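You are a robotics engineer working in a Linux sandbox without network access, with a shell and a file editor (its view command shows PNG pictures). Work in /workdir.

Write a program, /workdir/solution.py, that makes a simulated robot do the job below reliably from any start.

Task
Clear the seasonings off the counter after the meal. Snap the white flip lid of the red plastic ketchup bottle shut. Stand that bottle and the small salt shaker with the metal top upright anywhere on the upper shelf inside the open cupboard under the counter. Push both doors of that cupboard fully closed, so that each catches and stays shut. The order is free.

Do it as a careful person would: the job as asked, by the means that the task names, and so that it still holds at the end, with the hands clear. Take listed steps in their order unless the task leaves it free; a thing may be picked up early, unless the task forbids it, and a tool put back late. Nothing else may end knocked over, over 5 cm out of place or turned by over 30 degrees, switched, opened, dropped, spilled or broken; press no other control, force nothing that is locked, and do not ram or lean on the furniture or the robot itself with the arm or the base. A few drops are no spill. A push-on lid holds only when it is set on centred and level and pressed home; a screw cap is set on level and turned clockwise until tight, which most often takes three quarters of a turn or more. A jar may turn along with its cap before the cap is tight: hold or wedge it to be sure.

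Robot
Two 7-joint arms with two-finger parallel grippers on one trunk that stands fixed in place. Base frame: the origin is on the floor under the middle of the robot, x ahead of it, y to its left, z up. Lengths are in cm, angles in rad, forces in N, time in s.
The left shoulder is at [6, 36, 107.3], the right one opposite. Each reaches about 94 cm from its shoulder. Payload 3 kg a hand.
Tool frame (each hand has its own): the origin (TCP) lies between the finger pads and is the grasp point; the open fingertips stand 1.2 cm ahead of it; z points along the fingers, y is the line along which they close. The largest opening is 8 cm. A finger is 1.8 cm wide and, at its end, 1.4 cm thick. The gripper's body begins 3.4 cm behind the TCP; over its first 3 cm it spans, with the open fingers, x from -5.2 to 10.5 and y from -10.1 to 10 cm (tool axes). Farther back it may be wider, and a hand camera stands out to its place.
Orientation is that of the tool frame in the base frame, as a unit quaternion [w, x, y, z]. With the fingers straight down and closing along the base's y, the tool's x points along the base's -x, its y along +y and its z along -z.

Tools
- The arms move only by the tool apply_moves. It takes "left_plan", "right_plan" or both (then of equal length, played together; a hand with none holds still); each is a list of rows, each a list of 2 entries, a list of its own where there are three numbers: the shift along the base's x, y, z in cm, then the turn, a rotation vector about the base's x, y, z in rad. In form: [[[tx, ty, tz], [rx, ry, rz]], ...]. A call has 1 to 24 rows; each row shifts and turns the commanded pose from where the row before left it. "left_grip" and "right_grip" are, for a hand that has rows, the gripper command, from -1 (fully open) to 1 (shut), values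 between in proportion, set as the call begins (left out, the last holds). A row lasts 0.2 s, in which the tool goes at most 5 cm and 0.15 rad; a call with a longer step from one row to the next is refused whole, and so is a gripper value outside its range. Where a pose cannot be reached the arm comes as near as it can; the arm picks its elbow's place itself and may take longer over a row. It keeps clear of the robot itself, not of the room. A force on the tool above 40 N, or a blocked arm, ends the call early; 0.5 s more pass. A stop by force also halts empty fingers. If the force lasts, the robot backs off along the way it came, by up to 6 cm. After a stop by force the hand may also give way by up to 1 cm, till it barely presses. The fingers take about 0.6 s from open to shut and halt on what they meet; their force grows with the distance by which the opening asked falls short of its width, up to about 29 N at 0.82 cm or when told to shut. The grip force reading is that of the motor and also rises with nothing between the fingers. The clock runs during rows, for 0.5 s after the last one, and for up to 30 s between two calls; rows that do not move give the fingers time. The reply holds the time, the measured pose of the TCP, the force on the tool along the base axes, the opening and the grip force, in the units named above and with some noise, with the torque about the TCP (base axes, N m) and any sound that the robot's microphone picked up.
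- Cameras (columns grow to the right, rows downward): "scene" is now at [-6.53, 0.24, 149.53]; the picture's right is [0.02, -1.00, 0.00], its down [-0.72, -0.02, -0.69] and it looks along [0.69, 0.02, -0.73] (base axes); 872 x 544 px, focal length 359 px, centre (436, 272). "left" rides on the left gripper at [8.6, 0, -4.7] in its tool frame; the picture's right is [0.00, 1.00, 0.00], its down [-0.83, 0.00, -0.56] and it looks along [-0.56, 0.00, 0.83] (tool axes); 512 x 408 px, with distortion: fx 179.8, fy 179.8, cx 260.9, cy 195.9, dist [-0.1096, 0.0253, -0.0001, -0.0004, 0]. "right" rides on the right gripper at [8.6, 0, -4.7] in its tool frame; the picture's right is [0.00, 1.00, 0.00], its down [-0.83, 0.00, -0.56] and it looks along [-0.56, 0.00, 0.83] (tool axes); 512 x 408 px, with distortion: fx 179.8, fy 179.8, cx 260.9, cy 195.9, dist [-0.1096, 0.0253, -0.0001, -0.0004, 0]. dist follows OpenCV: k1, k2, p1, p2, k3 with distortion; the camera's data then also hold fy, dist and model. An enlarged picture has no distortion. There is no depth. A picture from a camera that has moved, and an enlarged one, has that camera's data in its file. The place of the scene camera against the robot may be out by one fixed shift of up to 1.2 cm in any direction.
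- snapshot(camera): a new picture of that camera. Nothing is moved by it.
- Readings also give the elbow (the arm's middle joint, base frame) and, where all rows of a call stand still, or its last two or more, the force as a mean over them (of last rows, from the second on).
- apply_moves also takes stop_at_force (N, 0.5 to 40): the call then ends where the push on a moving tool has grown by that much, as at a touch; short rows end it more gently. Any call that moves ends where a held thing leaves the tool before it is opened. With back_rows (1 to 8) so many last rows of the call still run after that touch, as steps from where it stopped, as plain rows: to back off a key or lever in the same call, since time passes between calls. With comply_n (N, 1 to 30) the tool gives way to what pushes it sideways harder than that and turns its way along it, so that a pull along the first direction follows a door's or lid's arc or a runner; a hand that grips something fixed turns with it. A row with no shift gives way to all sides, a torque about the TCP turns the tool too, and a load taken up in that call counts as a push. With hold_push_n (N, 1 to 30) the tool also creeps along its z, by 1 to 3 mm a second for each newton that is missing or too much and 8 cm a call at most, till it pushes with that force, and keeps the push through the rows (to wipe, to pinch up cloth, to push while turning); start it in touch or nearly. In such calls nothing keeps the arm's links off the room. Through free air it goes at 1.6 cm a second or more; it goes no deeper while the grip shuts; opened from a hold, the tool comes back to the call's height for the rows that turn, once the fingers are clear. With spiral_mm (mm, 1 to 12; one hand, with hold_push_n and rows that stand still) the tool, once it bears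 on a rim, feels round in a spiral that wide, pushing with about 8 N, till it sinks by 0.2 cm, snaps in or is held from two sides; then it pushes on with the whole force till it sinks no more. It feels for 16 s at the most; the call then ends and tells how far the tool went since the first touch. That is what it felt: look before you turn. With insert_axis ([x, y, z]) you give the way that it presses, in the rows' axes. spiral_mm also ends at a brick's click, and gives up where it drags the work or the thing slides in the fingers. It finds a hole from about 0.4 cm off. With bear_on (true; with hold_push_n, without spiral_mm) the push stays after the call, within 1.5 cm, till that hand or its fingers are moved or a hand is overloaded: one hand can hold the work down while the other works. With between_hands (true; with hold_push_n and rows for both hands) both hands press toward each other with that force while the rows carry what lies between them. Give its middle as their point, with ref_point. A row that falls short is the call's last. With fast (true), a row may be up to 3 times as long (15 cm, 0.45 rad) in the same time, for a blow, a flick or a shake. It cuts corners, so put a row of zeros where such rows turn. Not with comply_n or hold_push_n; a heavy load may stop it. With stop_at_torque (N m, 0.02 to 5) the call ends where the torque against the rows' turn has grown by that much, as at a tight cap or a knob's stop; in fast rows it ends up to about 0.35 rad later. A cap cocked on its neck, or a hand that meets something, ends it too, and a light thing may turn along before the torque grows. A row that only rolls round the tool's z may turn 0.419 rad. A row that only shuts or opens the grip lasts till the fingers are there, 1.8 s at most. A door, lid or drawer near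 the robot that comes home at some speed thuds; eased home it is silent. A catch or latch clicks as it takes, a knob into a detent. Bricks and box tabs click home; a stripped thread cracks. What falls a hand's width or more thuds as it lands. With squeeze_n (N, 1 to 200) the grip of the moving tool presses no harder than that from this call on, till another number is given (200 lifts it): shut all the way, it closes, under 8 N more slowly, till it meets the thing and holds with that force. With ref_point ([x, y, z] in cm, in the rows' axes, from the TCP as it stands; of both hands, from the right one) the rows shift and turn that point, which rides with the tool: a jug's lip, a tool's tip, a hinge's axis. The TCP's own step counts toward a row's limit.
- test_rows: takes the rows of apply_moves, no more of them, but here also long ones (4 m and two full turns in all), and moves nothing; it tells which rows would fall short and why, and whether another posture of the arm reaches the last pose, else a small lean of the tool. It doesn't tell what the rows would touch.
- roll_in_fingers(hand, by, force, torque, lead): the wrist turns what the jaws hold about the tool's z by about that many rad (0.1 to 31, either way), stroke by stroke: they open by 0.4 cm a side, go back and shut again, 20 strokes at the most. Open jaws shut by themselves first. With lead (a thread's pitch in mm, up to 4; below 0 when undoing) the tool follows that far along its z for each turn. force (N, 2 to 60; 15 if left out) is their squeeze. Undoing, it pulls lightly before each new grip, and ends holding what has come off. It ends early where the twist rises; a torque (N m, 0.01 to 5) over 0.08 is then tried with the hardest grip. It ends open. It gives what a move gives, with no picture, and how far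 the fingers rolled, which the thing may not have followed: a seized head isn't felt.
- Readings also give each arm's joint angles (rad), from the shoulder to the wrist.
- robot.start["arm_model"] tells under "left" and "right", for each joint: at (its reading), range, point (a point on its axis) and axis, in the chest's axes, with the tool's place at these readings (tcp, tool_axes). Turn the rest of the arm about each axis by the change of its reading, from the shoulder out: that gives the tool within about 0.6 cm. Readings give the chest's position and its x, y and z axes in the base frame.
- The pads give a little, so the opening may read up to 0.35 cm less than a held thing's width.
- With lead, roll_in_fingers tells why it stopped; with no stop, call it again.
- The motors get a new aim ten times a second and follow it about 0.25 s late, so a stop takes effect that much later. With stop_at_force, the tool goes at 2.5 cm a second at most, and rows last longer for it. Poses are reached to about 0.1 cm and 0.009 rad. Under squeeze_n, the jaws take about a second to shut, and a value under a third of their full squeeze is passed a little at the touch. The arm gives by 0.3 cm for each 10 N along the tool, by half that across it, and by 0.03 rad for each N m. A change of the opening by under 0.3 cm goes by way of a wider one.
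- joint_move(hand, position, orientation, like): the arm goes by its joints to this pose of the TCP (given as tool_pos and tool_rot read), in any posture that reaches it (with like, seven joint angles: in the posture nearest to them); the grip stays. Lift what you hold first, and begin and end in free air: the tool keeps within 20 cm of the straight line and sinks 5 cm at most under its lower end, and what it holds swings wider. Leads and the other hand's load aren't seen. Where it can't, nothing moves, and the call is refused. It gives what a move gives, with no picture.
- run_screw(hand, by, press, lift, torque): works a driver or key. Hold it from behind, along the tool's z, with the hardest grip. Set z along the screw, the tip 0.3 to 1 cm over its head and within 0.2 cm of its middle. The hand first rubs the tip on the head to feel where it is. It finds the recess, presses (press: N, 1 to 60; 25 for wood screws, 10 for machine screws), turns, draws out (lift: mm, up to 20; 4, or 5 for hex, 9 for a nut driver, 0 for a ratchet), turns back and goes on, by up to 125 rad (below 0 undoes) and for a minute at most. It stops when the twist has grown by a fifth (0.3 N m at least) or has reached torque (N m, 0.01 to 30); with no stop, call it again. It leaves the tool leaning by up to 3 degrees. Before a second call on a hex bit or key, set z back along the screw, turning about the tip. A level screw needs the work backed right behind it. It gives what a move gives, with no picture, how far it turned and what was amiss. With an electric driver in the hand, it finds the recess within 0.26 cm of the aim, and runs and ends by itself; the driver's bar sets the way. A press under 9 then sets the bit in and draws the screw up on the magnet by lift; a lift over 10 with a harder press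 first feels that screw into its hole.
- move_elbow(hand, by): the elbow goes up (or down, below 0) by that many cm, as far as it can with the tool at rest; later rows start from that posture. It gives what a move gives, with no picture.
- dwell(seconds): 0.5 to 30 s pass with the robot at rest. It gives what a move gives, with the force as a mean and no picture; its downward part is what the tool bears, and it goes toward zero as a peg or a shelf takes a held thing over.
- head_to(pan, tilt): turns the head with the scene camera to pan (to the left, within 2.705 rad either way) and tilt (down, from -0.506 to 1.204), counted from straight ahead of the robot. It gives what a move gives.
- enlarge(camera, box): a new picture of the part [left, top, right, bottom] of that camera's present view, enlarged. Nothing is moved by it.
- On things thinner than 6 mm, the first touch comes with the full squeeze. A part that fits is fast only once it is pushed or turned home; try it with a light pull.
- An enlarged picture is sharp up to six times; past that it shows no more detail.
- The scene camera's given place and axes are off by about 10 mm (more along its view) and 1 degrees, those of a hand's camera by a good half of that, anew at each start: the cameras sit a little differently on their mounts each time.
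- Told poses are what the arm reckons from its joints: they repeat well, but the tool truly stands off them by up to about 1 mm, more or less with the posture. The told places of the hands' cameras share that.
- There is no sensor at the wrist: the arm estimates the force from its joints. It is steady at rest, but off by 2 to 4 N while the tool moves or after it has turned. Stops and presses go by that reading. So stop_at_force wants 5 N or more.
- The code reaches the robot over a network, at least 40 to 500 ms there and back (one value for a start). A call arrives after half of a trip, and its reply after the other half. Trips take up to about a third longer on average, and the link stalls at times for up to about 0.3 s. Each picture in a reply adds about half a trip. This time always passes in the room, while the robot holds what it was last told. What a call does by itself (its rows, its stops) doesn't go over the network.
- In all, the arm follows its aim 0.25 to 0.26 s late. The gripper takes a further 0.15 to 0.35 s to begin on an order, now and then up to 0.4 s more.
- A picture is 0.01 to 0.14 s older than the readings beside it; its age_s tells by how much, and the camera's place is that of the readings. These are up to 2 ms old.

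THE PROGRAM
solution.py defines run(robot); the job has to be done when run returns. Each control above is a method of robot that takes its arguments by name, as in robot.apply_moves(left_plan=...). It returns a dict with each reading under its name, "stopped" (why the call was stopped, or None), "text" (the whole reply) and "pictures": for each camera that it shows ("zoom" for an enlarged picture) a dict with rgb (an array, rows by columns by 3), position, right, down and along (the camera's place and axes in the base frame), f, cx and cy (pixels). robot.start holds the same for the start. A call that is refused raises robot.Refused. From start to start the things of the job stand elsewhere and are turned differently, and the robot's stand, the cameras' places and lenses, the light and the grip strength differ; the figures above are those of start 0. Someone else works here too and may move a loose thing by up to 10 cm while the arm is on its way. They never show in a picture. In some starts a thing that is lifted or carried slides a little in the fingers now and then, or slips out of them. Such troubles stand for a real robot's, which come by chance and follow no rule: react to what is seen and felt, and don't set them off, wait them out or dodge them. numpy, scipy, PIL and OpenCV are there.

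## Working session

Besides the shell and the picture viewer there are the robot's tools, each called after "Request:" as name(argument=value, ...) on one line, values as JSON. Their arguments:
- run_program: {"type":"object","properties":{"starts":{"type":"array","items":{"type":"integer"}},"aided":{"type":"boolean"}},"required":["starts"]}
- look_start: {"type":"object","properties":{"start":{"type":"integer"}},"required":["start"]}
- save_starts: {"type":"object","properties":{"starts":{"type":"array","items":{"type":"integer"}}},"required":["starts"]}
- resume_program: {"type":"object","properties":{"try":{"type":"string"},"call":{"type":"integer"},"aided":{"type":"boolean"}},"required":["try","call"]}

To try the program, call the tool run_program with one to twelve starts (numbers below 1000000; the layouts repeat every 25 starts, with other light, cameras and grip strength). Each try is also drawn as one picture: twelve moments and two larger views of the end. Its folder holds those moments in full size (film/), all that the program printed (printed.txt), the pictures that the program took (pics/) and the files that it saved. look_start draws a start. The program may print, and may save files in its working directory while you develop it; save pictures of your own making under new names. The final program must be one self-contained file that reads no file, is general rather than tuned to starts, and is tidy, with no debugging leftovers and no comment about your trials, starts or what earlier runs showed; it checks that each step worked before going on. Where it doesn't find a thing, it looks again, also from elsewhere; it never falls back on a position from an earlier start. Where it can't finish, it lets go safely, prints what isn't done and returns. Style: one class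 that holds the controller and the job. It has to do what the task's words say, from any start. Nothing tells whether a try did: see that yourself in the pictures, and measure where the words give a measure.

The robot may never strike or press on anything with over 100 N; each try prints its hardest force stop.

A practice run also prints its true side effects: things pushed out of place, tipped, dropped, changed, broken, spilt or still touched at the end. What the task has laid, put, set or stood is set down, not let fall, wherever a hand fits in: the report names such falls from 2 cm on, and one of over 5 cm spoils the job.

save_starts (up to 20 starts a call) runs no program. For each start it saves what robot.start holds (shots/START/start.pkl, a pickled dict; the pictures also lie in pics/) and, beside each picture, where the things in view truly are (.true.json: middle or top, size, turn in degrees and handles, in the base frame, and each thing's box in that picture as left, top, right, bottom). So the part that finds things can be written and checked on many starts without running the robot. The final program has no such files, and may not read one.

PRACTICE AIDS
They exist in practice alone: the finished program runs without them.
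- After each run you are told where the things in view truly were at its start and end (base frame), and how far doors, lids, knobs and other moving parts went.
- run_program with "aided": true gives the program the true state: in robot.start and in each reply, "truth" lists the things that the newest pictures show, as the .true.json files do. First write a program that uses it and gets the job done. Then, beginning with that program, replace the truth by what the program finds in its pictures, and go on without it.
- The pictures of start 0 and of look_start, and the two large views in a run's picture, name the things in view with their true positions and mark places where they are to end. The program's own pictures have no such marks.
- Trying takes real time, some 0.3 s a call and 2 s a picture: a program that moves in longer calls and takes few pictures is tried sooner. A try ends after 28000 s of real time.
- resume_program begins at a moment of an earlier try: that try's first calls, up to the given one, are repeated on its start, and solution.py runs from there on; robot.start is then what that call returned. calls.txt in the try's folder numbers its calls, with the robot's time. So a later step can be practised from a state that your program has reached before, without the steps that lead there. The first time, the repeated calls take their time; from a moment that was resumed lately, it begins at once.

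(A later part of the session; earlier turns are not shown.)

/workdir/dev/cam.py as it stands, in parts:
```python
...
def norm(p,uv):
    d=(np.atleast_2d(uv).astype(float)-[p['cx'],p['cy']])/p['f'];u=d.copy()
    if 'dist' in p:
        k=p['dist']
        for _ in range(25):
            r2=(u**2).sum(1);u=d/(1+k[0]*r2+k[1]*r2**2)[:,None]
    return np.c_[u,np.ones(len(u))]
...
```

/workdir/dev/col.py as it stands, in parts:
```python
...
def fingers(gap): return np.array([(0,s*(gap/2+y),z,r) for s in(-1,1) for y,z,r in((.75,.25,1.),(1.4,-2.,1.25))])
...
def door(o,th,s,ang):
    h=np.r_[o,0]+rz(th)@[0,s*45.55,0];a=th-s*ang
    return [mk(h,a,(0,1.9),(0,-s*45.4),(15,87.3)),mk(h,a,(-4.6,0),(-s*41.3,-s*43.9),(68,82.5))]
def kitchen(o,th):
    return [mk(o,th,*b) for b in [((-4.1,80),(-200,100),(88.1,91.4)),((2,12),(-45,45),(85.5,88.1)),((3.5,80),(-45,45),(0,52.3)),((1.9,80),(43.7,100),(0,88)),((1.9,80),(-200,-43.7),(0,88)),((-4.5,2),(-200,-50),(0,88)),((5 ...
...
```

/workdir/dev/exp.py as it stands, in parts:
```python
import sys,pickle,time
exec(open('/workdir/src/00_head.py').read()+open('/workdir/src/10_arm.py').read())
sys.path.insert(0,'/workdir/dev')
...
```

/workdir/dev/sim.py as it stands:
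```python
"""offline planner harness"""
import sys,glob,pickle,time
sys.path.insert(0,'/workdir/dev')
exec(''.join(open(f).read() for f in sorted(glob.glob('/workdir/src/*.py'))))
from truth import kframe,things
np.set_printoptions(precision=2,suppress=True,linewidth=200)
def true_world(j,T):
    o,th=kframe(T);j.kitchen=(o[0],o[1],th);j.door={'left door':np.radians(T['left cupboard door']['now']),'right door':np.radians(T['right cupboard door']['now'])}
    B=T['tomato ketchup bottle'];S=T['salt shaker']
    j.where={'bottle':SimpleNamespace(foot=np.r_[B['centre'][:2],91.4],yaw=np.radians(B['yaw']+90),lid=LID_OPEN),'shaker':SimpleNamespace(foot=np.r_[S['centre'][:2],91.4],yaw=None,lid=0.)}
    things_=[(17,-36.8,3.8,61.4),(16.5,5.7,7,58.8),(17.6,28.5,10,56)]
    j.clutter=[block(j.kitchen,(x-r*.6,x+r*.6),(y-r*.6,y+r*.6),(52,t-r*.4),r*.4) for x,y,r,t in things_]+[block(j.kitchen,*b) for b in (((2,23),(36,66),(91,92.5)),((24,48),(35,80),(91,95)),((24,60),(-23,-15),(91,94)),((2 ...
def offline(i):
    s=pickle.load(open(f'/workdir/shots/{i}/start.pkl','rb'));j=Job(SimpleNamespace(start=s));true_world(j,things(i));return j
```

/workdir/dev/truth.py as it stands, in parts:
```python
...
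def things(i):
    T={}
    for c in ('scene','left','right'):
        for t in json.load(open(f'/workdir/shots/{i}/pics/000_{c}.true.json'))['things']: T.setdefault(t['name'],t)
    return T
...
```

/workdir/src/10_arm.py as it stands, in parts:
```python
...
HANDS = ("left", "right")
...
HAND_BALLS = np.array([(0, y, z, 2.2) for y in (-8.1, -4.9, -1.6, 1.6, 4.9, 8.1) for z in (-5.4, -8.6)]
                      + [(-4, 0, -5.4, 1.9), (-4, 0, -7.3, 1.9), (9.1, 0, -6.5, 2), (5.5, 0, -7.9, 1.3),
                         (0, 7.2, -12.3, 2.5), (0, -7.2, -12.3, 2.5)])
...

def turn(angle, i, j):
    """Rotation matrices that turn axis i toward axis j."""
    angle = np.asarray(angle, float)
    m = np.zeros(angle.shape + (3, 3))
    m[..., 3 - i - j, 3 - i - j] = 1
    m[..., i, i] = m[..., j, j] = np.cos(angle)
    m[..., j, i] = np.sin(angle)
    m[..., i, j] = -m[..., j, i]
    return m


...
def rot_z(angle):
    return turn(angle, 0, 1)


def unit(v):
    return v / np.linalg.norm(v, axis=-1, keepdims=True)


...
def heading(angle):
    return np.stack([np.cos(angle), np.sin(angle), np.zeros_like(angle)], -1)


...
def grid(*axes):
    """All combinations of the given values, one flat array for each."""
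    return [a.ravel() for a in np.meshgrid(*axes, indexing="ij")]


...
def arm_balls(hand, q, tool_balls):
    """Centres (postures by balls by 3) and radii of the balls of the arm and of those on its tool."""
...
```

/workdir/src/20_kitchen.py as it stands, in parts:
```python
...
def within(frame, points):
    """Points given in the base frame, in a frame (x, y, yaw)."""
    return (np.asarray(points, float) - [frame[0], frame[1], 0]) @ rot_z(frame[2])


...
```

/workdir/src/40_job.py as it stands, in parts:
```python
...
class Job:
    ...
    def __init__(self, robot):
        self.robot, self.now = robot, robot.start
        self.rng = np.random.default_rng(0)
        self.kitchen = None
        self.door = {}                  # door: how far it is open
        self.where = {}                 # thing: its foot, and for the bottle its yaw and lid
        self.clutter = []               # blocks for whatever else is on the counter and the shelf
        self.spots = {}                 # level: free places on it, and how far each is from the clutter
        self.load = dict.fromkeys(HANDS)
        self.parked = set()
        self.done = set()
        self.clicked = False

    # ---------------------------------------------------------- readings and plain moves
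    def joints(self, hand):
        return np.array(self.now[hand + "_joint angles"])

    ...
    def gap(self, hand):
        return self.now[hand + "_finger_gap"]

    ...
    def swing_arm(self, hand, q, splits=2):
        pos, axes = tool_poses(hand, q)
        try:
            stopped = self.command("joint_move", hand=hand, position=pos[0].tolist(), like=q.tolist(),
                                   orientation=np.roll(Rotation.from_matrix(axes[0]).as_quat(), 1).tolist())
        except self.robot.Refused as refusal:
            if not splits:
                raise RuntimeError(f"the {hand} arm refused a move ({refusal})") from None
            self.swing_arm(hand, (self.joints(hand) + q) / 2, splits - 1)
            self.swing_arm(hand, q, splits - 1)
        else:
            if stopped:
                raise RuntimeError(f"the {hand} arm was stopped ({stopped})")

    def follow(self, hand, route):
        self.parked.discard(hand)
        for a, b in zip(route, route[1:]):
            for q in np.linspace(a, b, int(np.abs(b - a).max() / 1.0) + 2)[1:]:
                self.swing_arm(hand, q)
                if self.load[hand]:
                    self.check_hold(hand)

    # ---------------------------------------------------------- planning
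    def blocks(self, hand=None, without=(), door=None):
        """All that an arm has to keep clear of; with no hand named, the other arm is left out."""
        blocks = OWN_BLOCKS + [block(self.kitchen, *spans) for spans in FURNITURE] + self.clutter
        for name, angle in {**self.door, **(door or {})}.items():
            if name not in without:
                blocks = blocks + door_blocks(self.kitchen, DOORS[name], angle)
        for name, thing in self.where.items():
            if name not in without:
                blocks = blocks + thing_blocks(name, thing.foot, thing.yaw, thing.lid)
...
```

View /workdir/dev/o.png

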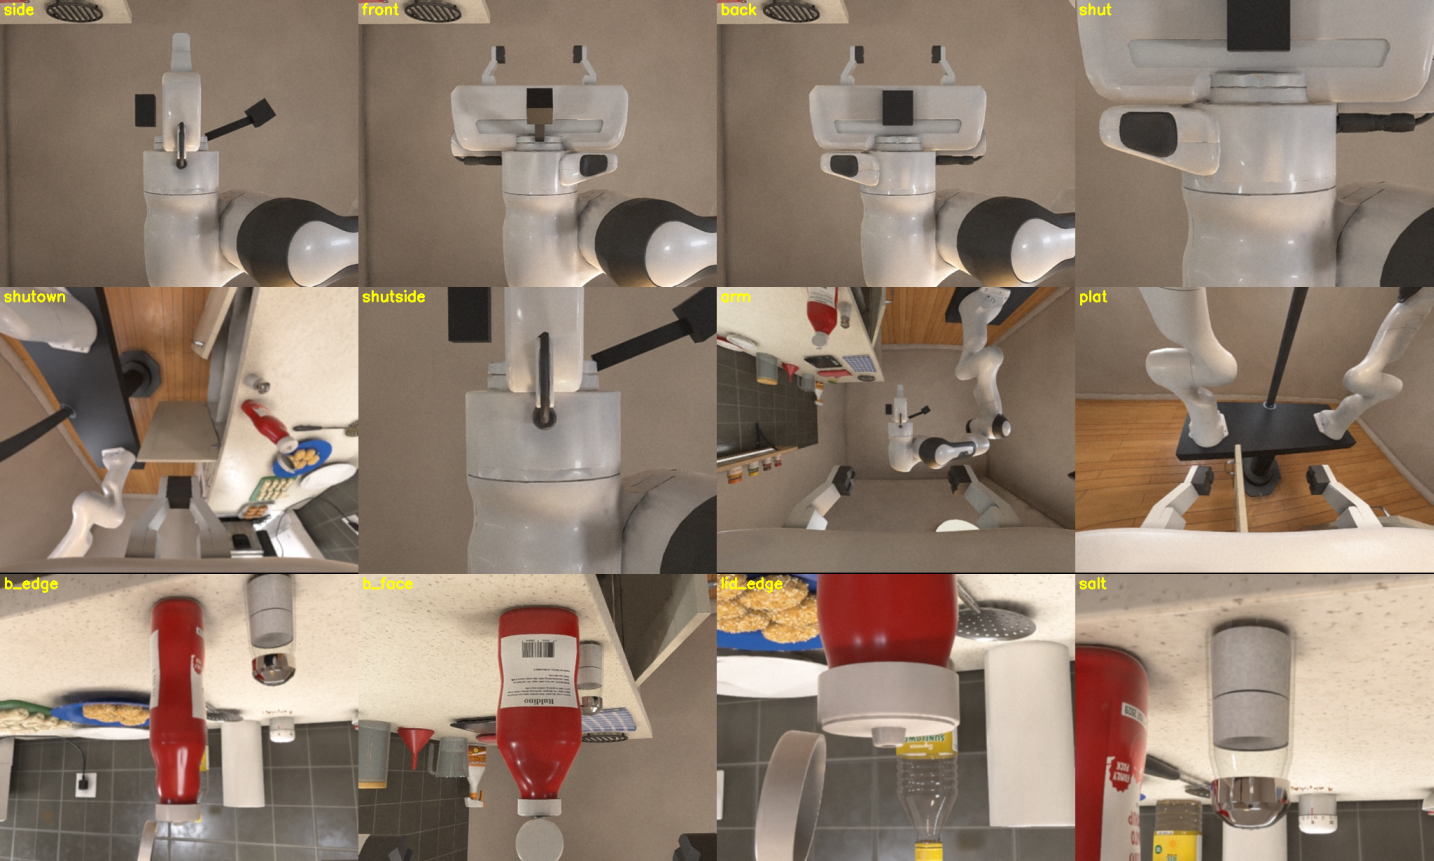

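```bash
cd /workdir; cat > src/30_vision.py <<'EOF'


# ------------------------------------------------------------------ pictures
def make_view(camera, picture, balls):
    """A picture with its camera's data; balls (x, y, z, radius) cover the parts of the robot that may hide things."""
    u, _, vt = np.linalg.svd(np.array([picture["right"], picture["down"], picture["along"]], float).T)
    rgb = np.ascontiguousarray(picture["rgb"][..., :3])
    view = SimpleNamespace(camera=camera, rgb=rgb, told=(np.array(picture["position"], float), u @ vt), f=picture["f"],
                           centre=np.array([picture["cx"], picture["cy"]]), bend=list(picture.get("dist", (0, 0)))[:2],
                           size=np.array(rgb.shape[1::-1]), made={})
    view.pos, view.axes = view.told
    rows, columns = np.mgrid[2:rgb.shape[0] + 2:4, 2:rgb.shape[1] + 2:4]
    ways = rays(view, np.stack([columns, rows], -1))
    toward = balls[:, :3] - view.pos
    outside = (toward ** 2).sum(1) - balls[:, 3] ** 2
    hidden = (ways @ toward[outside > 4].T > np.sqrt(outside[outside > 4])).any(2)
    if camera in HANDS:
        hidden |= ways @ view.axes[:, 1] > 0.8 * (ways @ view.axes[:, 2])
    view.clear = cv2.resize(1 - hidden.astype(np.float32), None, fx=4, fy=4)[:rgb.shape[0], :rgb.shape[1]]
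    return view


def remount(view, fault):
    """Corrects the place of a view's camera by a shift and a turn in the camera's own axes."""
    pos, axes = view.told
    view.pos, view.axes = pos + axes @ fault[:3], axes @ Rotation.from_rotvec(fault[3:]).as_matrix()


def project(view, points):
    """The pixels of points; those behind the camera land far outside the picture."""
    local = (np.asarray(points, np.float32) - view.pos.astype(np.float32)) @ view.axes.astype(np.float32)
    flat = local[..., :2] / np.maximum(local[..., 2:], 1e-2)
    if any(view.bend):
        r2 = np.minimum((flat ** 2).sum(-1, keepdims=True), 9)
        flat = flat * (1 + r2 * (view.bend[0] + view.bend[1] * r2))
    return (flat * view.f + view.centre).astype(np.float32)


def rays(view, pixels):
    flat = bent = (np.asarray(pixels, float) - view.centre) / view.f
    for _ in range(20 if any(view.bend) else 0):
        r2 = (flat ** 2).sum(-1, keepdims=True)
        flat = (flat + bent / (1 + r2 * (view.bend[0] + view.bend[1] * r2))) / 2
    return unit(np.concatenate([flat, np.ones(flat.shape[:-1] + (1,))], -1)) @ view.axes.T


def on_level(view, points, level):
    """Where the lines of sight through the points meet a level plane."""
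    way = points - view.pos
    return view.pos + way * ((level - view.pos[2]) / np.minimum(way[..., 2:], -1e-3))


def sample(image, pixels):
    """The image's values at any array of pixels; zero outside."""
    flat = np.clip(pixels.reshape(-1, 2), -9, 9999).astype(np.float32)
    padded = np.resize(flat, (len(flat) // 1024 + 1, 1024, 2))
    values = cv2.remap(image, padded, None, cv2.INTER_LINEAR, borderMode=cv2.BORDER_CONSTANT)
    return values.reshape((-1,) + image.shape[2:])[:len(flat)].reshape(pixels.shape[:-1] + image.shape[2:])


def layer(view, make, *options):
    """An image derived from a view, made once."""
    if (make, options) not in view.made:
        view.made[make, options] = make(view, *options)
    return view.made[make, options]


def tones(view, blur):
    """Brightness and two colour axes on a log scale, so that steps in them do not depend on the light."""
    red, green, blue = np.log(cv2.GaussianBlur(view.rgb.astype(np.float32), (0, 0), blur) + 12).transpose(2, 0, 1)
    return np.dstack([(red + green + blue) / 3, red - green, (red + green) / 2 - blue])


def slopes(view, blur):
    """The structure tensor (xx, xy, yy) of the tones, scaled to the height of a step."""
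    across, down = (cv2.Sobel(layer(view, tones, blur), cv2.CV_32F, *order) * (np.hypot(blur, 0.8) * 2.5 / 8)
                    for order in ((1, 0), (0, 1)))
    return np.dstack([(across * across).sum(2), (across * down).sum(2), (down * down).sum(2)])


def edge_nearness(view, width):
    """For twelve directions, how near each pixel is to an edge that runs that way, less what is usual there."""
    xx, xy, yy = cv2.GaussianBlur(layer(view, slopes, 1.0), (0, 0), 1.0).transpose(2, 0, 1)
    strength, normal = np.sqrt(np.hypot(xx - yy, 2 * xy)), np.arctan2(2 * xy, xx - yy) / 2
    edges = cv2.Canny(*((1000 * strength * f(normal)).astype(np.int16) for f in (np.cos, np.sin)), 60, 110, L2gradient=True)
    maps = []
    for direction in np.arange(12) * np.pi / 12:
        along = (edges > 0) & (np.abs(np.cos(normal - direction)) < 0.2)
        near = np.exp(-0.5 * (cv2.distanceTransform(np.uint8(~along), cv2.DIST_L2, 3) / width) ** 2)
        maps.append((near - cv2.blur(near, (int(12 * width) | 1,) * 2)) * view.clear)
    return np.stack(maps)


def near_edges(view, points, tangents):
    """A tolerant measure of how well the picture shows edges through the points along the tangents."""
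    maps = layer(view, edge_nearness, view.f * (0.014 if view.camera in HANDS else 0.016))
    pixels = project(view, points)
    way = project(view, points + tangents) - pixels
    direction = np.round(np.arctan2(way[..., 1], way[..., 0]) * 12 / np.pi).astype(int) % 12
    index = np.clip(pixels, 0, view.size - 1).astype(int)
    return maps[direction, index[..., 1], index[..., 0]] * np.all(np.abs(pixels - index) < 1, -1)


def on_edges(view, points, tangents, blur):
    """How clearly (0 to 1) the picture shows edges exactly through the points along the tangents."""
    pixels = project(view, points)
    way = project(view, points + 0.2 * tangents) - pixels
    x, y = np.moveaxis(way / (np.linalg.norm(way, axis=-1, keepdims=True) + 1e-6), -1, 0)
    xx, xy, yy = np.moveaxis(sample(layer(view, slopes, blur), pixels), -1, 0)
    across, along = (np.sqrt(np.maximum(v, 0)) for v in (xx * y * y - 2 * xy * x * y + yy * x * x,
                                                       xx * x * x + 2 * xy * x * y + yy * y * y))
    step = np.maximum(across - 1.5 * along, 0)
    return step / (step + 0.2) * sample(view.clear, pixels)


def climb(rate, start, spread, rng, rounds=8, count=160):
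    """The values near start that rate best, and their rating (cross-entropy search)."""
    best, spread = np.array(start, float), np.array(spread, float)
    for _ in range(rounds):
        trials = best + spread * np.vstack([np.zeros(len(best)), rng.normal(size=(count, len(best)))])
        ratings = rate(trials)
        order = np.argsort(-ratings)
        best, spread = trials[order[0]], 0.4 * spread + 0.5 * trials[order[:count // 10]].std(0)
    return best, ratings[order[0]]


# ------------------------------------------------------------------ seeing the cupboard
def in_frames(frames, points):
    """Points (or rows of them) given in many frames (rows of x, y, yaw), in the base frame."""
    return points @ rot_z(frames[:, 2]).transpose(0, 2, 1) + frames[:, None] * [1, 1, 0]


def under_counter(view, frames, points):
    """Whether the counter hides the points (one row for each kitchen frame)."""
    inward = heading(frames[:, 2])[:, None]
    depths = [((on_level(view, points, level) - frames[:, None]) * inward).sum(2) for level in (COUNTER, 88.1)]
    return (np.maximum(*depths) > COUNTER_EDGE - 0.3) | (view.pos[2] < COUNTER) & False


def rate_counter_edge(views, frames, measure, span=90):
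    along = np.arange(-span, span + 1, 3.0)
    points = in_frames(frames, np.stack([np.full(len(along), COUNTER_EDGE), along, np.full(len(along), COUNTER)], 1))
    return sum(measure(view, points, heading(frames[:, 2] + np.pi / 2)[:, None]).sum(1) for view in views)


def rate_door(views, frames, side, angles, measure, depths):
    """How well the views show a door's top, free and bottom edges, taken at these depths behind its face."""
    out, up = np.arange(3, DOOR_WIDTH, 3.0), np.arange(DOOR_FOOT + 3, DOOR_TOP, 6.0)
    outline = np.array([(-side * r, DOOR_TOP, 1, 0, 0) for r in out] + [(-side * r, DOOR_FOOT, 1, 0, 1) for r in out[::3]]
                       + [(-side * DOOR_WIDTH, z, 0, 1, 0) for z in up])
    doors = np.c_[in_frames(frames, np.array([[0, side * HINGE, 0]]))[:, 0, :2], frames[:, 2] - side * angles]
    tangents = in_frames(doors * [0, 0, 1], np.c_[np.zeros(len(outline)), outline[:, 2:4]])
    total = np.zeros(len(frames))
    for depth in depths:
        points = in_frames(doors, np.c_[np.full(len(outline), depth), outline[:, :2]])
        for view in views:
            shown = ~under_counter(view, frames, points)
            if len(depths) > 1:
                facing = (((view.pos - points[:, 0]) * heading(doors[:, 2])).sum(1) > 0) == (depth > 0)
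                end_on = ((view.pos - points[:, -1]) * tangents[:, 0]).sum(1) * side < 0
                shown &= facing[:, None] | (outline[:, 1] == DOOR_TOP) | (end_on[:, None] & (outline[:, 3] == 1))
            total += (measure(view, points, tangents) * shown).sum(1)
    return total


def find_cupboard(views, rng):
    """A rough kitchen frame, the doors' angles, and how well they fit, from any views of them."""
    def rate(rows):
        return (rate_counter_edge(views, rows[:, :3], near_edges)
                + sum(rate_door(views, rows[:, :3], side, rows[:, column], near_edges, [1.0])
                      for column, side in ((3, 1), (4, -1))))

    yaws, distances = np.radians(np.arange(-120, 121, 1.5)), np.arange(25, 125, 1.5)
    yaw, distance = grid(yaws, distances)
    lines = np.c_[heading(yaw)[:, :2] * distance[:, None], yaw]
    rating = rate_counter_edge(views, lines, near_edges).reshape(len(yaws), -1)
    peaks = np.flatnonzero(rating == ndimage.maximum_filter(rating, 5))
    found = []
    for line in lines[peaks[np.argsort(-rating.flat[peaks])[:5]]]:
        shifts, angles = np.arange(-80, 81, 2.0), np.radians(np.arange(3, 109, 3))
        frames = line + np.outer(shifts, heading(line[2] + np.pi / 2))
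        left, right = (rate_door(views, np.repeat(frames, len(angles), 0), side, np.tile(angles, len(shifts)),
                                 near_edges, [1.0]).reshape(len(shifts), -1) for side in (1, -1))
        i = np.argmax(left.max(1) + right.max(1))
        start = [*frames[i], angles[left[i].argmax()], angles[right[i].argmax()]]
        found.append(climb(rate, start, [1, 1, 0.015, 0.03, 0.03], rng, 5))
    found.sort(key=lambda pair: -pair[1])
    return found


def fit_cupboard(views, start, spread, rng):
    """The kitchen frame and the doors' angles near start that fit the views' edges exactly."""
    for blur, scale in ((2.5, 1.0), (1.0, 0.35)):
        def measure(view, points, tangents, blur=blur):
            return on_edges(view, points, tangents, blur)

        def rate(rows, measure=measure):
            return (rate_counter_edge(views, rows[:, :3], measure)
                    + sum(rate_door(views, rows[:, :3], side, rows[:, column], measure, [0, DOOR_THICK])
                          for column, side in ((3, 1), (4, -1))))

        start, rating = climb(rate, start, np.multiply(spread, scale), rng, 8, 300)
    return start, rating
EOF
python3 - <<'EOF'
s=open('/workdir/src/40_job.py').read()
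s=s.replace('''    # ---------------------------------------------------------- planning
''','''    def view_of(self, camera, picture):
        balls = []
        for hand in HANDS:
            centres, radii = arm_balls(hand, self.joints(hand), np.vstack([HAND_BALLS, finger_outline(self.gap(hand))]))
            balls.append(np.c_[centres[0], radii + (camera != hand)])
        view = make_view(camera, picture, np.vstack(balls))
        remount(view, self.mount.get(camera, np.zeros(6)))
        return view

    # ---------------------------------------------------------- planning
''').replace('''        self.clicked = False

    # ------''','''        self.clicked = False
        self.mount = {}                 # hand: how its camera sits off the told place

    # ------''',1)
open('/workdir/src/40_job.py','w').write(s)
s=open('/workdir/src/10_arm.py').read()
s=s.replace('''def turn(angle, i, j):''','''def finger_outline(gap):
    """Balls that cover all that the hand's camera sees of the fingers."""
    return np.array([(0, side * (gap / 2 + y), z, r) for side in (-1, 1)
                     for y, z, r in ((0.6, 0.4, 1.45), (0.9, -0.7, 1.5), (1.5, -1.8, 1.55), (1.3, -2.9, 1.7))])


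def turn(angle, i, j):''')
open('/workdir/src/10_arm.py','w').write(s)
EOF
cat > dev/v1.py <<'EOF'
exec(open('/workdir/dev/sim.py').read())
for i in map(int,sys.argv[1:]):
    j=offline(i);t=time.time();V=[j.view_of(c,p) for c,p in j.now['pictures'].items()]
    F=find_cupboard(V,j.rng);x,r=F[0]
    err=lambda x:np.r_[within(j.kitchen,[x[0],x[1],0])[:2],np.degrees([x[2]-j.kitchen[2],x[3]-j.door['left door'],x[4]-j.door['right door']])].round(1)
    oth=[b for a,b in F if np.abs(err(a)[:2]).max()>6]
    t1=time.time()-t;y,r2=fit_cupboard([v for v in V if v.camera!='scene'],x,[1,1,.015,.03,.03],j.rng)
    print(i,err(x),'%.0f next %.0f'%(r,max(oth,default=0)),err(y),'%.0f'%r2,'%.1f %.1f s'%(t1,time.time()-t-t1),flush=True)
EOF
export OMP_NUM_THREADS=1 OPENBLAS_NUM_THREADS=1; (python3 dev/v1.py $(seq 0 13) > /tmp/a.txt 2>&1 &  python3 dev/v1.py $(seq 14 27) > /tmp/b.txt 2>&1; wait); cat /tmp/a.txt /tmp/b.txt
```

```text
0 [-0.6  1.4  0.4 -0.3  0.3] 150 next 66 [-0.4  0.   0.  -0.7 -0.2] 127 1.6 0.4 s
1 [ 0.5  0.9 -0.2 -1.5  0.9] 135 next 56 [-0.   0.6  0.1 -0.3  2.4] 137 1.5 0.4 s
2 [ 0.9  0.2  0.1  1.4 -1. ] 146 next 52 [-0.  -0.4  0.5 -1.  -0.9] 124 1.4 0.4 s
3 [-1.   0.5  0.9  1.3  1. ] 142 next 56 [-1.4 -0.   0.7 -2.6 -0.3] 115 1.6 0.4 s
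4 [-0.2 -0.6  0.2  1.5  0.7] 159 next 51 [-0.2  0.   0.2 -0.1  0.8] 140 1.6 0.4 s
5 [-1.  -1.4  0.5  1.7 -3.5] 119 next 62 [-1.1 -0.4  0.2 -0.5 -1.5] 96 1.4 0.4 s
6 [-0.4 -0.1  0.8 -0.1 -1.6] 146 next 61 [-0.3 -0.9  0.5 -0.8 -1. ] 118 1.5 0.4 s
7 [-0.2  1.   0.6  1.6 -0.2] 111 next 73 [-0.1  1.7  0.6 -0.5  1.3] 96 1.4 0.4 s
8 [-1.9  0.3  1.1 -0.5 -1.9] 147 next 77 [-2.  -0.6  0.9 -1.7 -1.1] 130 1.5 0.4 s
9 [-1.3  0.2  0.9 -1.9  0.1] 128 next 63 [-1.5  0.9  1.1 -3.6  1.2] 121 1.4 0.4 s
10 [ 0.1  0.4  1.1  0.9 -2. ] 147 next 66 [-0.1 -0.3  1.  -0.5 -1.6] 134 1.5 0.4 s
11 [ 0.7  0.3  0.2  0.7 -0.3] 142 next 49 [ 0.4  0.2  0.3 -0.1 -0.3] 136 1.4 0.4 s
12 [-1.  -0.7  1.2  0.2 -2.7] 134 next 53 [-1.3 -0.6  1.2 -1.1 -0.8] 132 1.5 0.4 s
13 [ 0.6  1.3  0.5 -1.  -0.7] 141 next 54 [-0.4  0.4  1.1 -0.8 -1.1] 136 1.5 0.4 s
14 [-0.2  0.1 -0.6 -0.9  1.3] 138 next 52 [-0.4  0.3 -0.4  0.3  0.3] 142 1.6 0.5 s
15 [-0.5  0.9  0.1  1.8  0.1] 140 next 62 [-0.3  0.2  0.1  0.7  0.6] 122 1.5 0.5 s
16 [-1.8  0.3  0.7 -0.2 -2.1] 132 next 51 [-1.8  0.8  0.4 -1.4 -1. ] 109 1.5 0.4 s
17 [0.1 0.8 0.  1.9 2.3] 149 next 86 [-0.4  0.8  0.5 -0.6  2.2] 145 1.6 0.5 s
18 [-0.9 -0.6  0.8  0.6 -1.7] 114 next 53 [-0.4 -0.   0.1 -0.5 -1.2] 120 1.5 0.4 s
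19 [ 0.  -1.4 -0.5  2.7 -2.6] 139 next 46 [-0.2 -1.1 -0.7  1.  -0.4] 135 1.4 0.4 s
20 [-0.7 -0.4  0.5 -1.1 -0.5] 117 next 58 [-1.5 -1.  -0.7 -3.3  2. ] 93 1.4 0.4 s
21 [-0.2  0.7  0.2 -2.8  0.4] 120 next 54 [-0.5 -0.4 -0.1 -1.2  0.5] 125 1.5 0.4 s
22 [ 0.2 -0.7  0.   0.4  0.8] 150 next 66 [ 0.  -0.9 -0.2 -1.3  1.3] 119 1.4 0.4 s
23 [0.1 1.4 0.1 0.7 0.1] 144 next 60 [-0.1  0.5  0.1 -0.4  0.7] 127 1.4 0.4 s
24 [-0.4 -0.1  0.7 -1.6 -1.4] 154 next 69 [-0.6 -0.8  0.6 -3.  -0.4] 129 1.5 0.4 s
25 [-0.1 -0.1  0.3  0.3 -1.1] 152 next 61 [-0.6 -0.4  0.4 -1.2  0.2] 142 1.4 0.4 s
26 [ 0.1 -0.5 -0.4  0.6 -2. ] 127 next 51 [-0.2 -0.4 -0.2  0.8 -0.3] 115 1.4 0.4 s
27 [-1.2  0.9  0.7 -0.5 -0.9] 144 next 67 [-1.4  0.6  0.7  0.5 -0. ] 114 1.5 0.4 s
```

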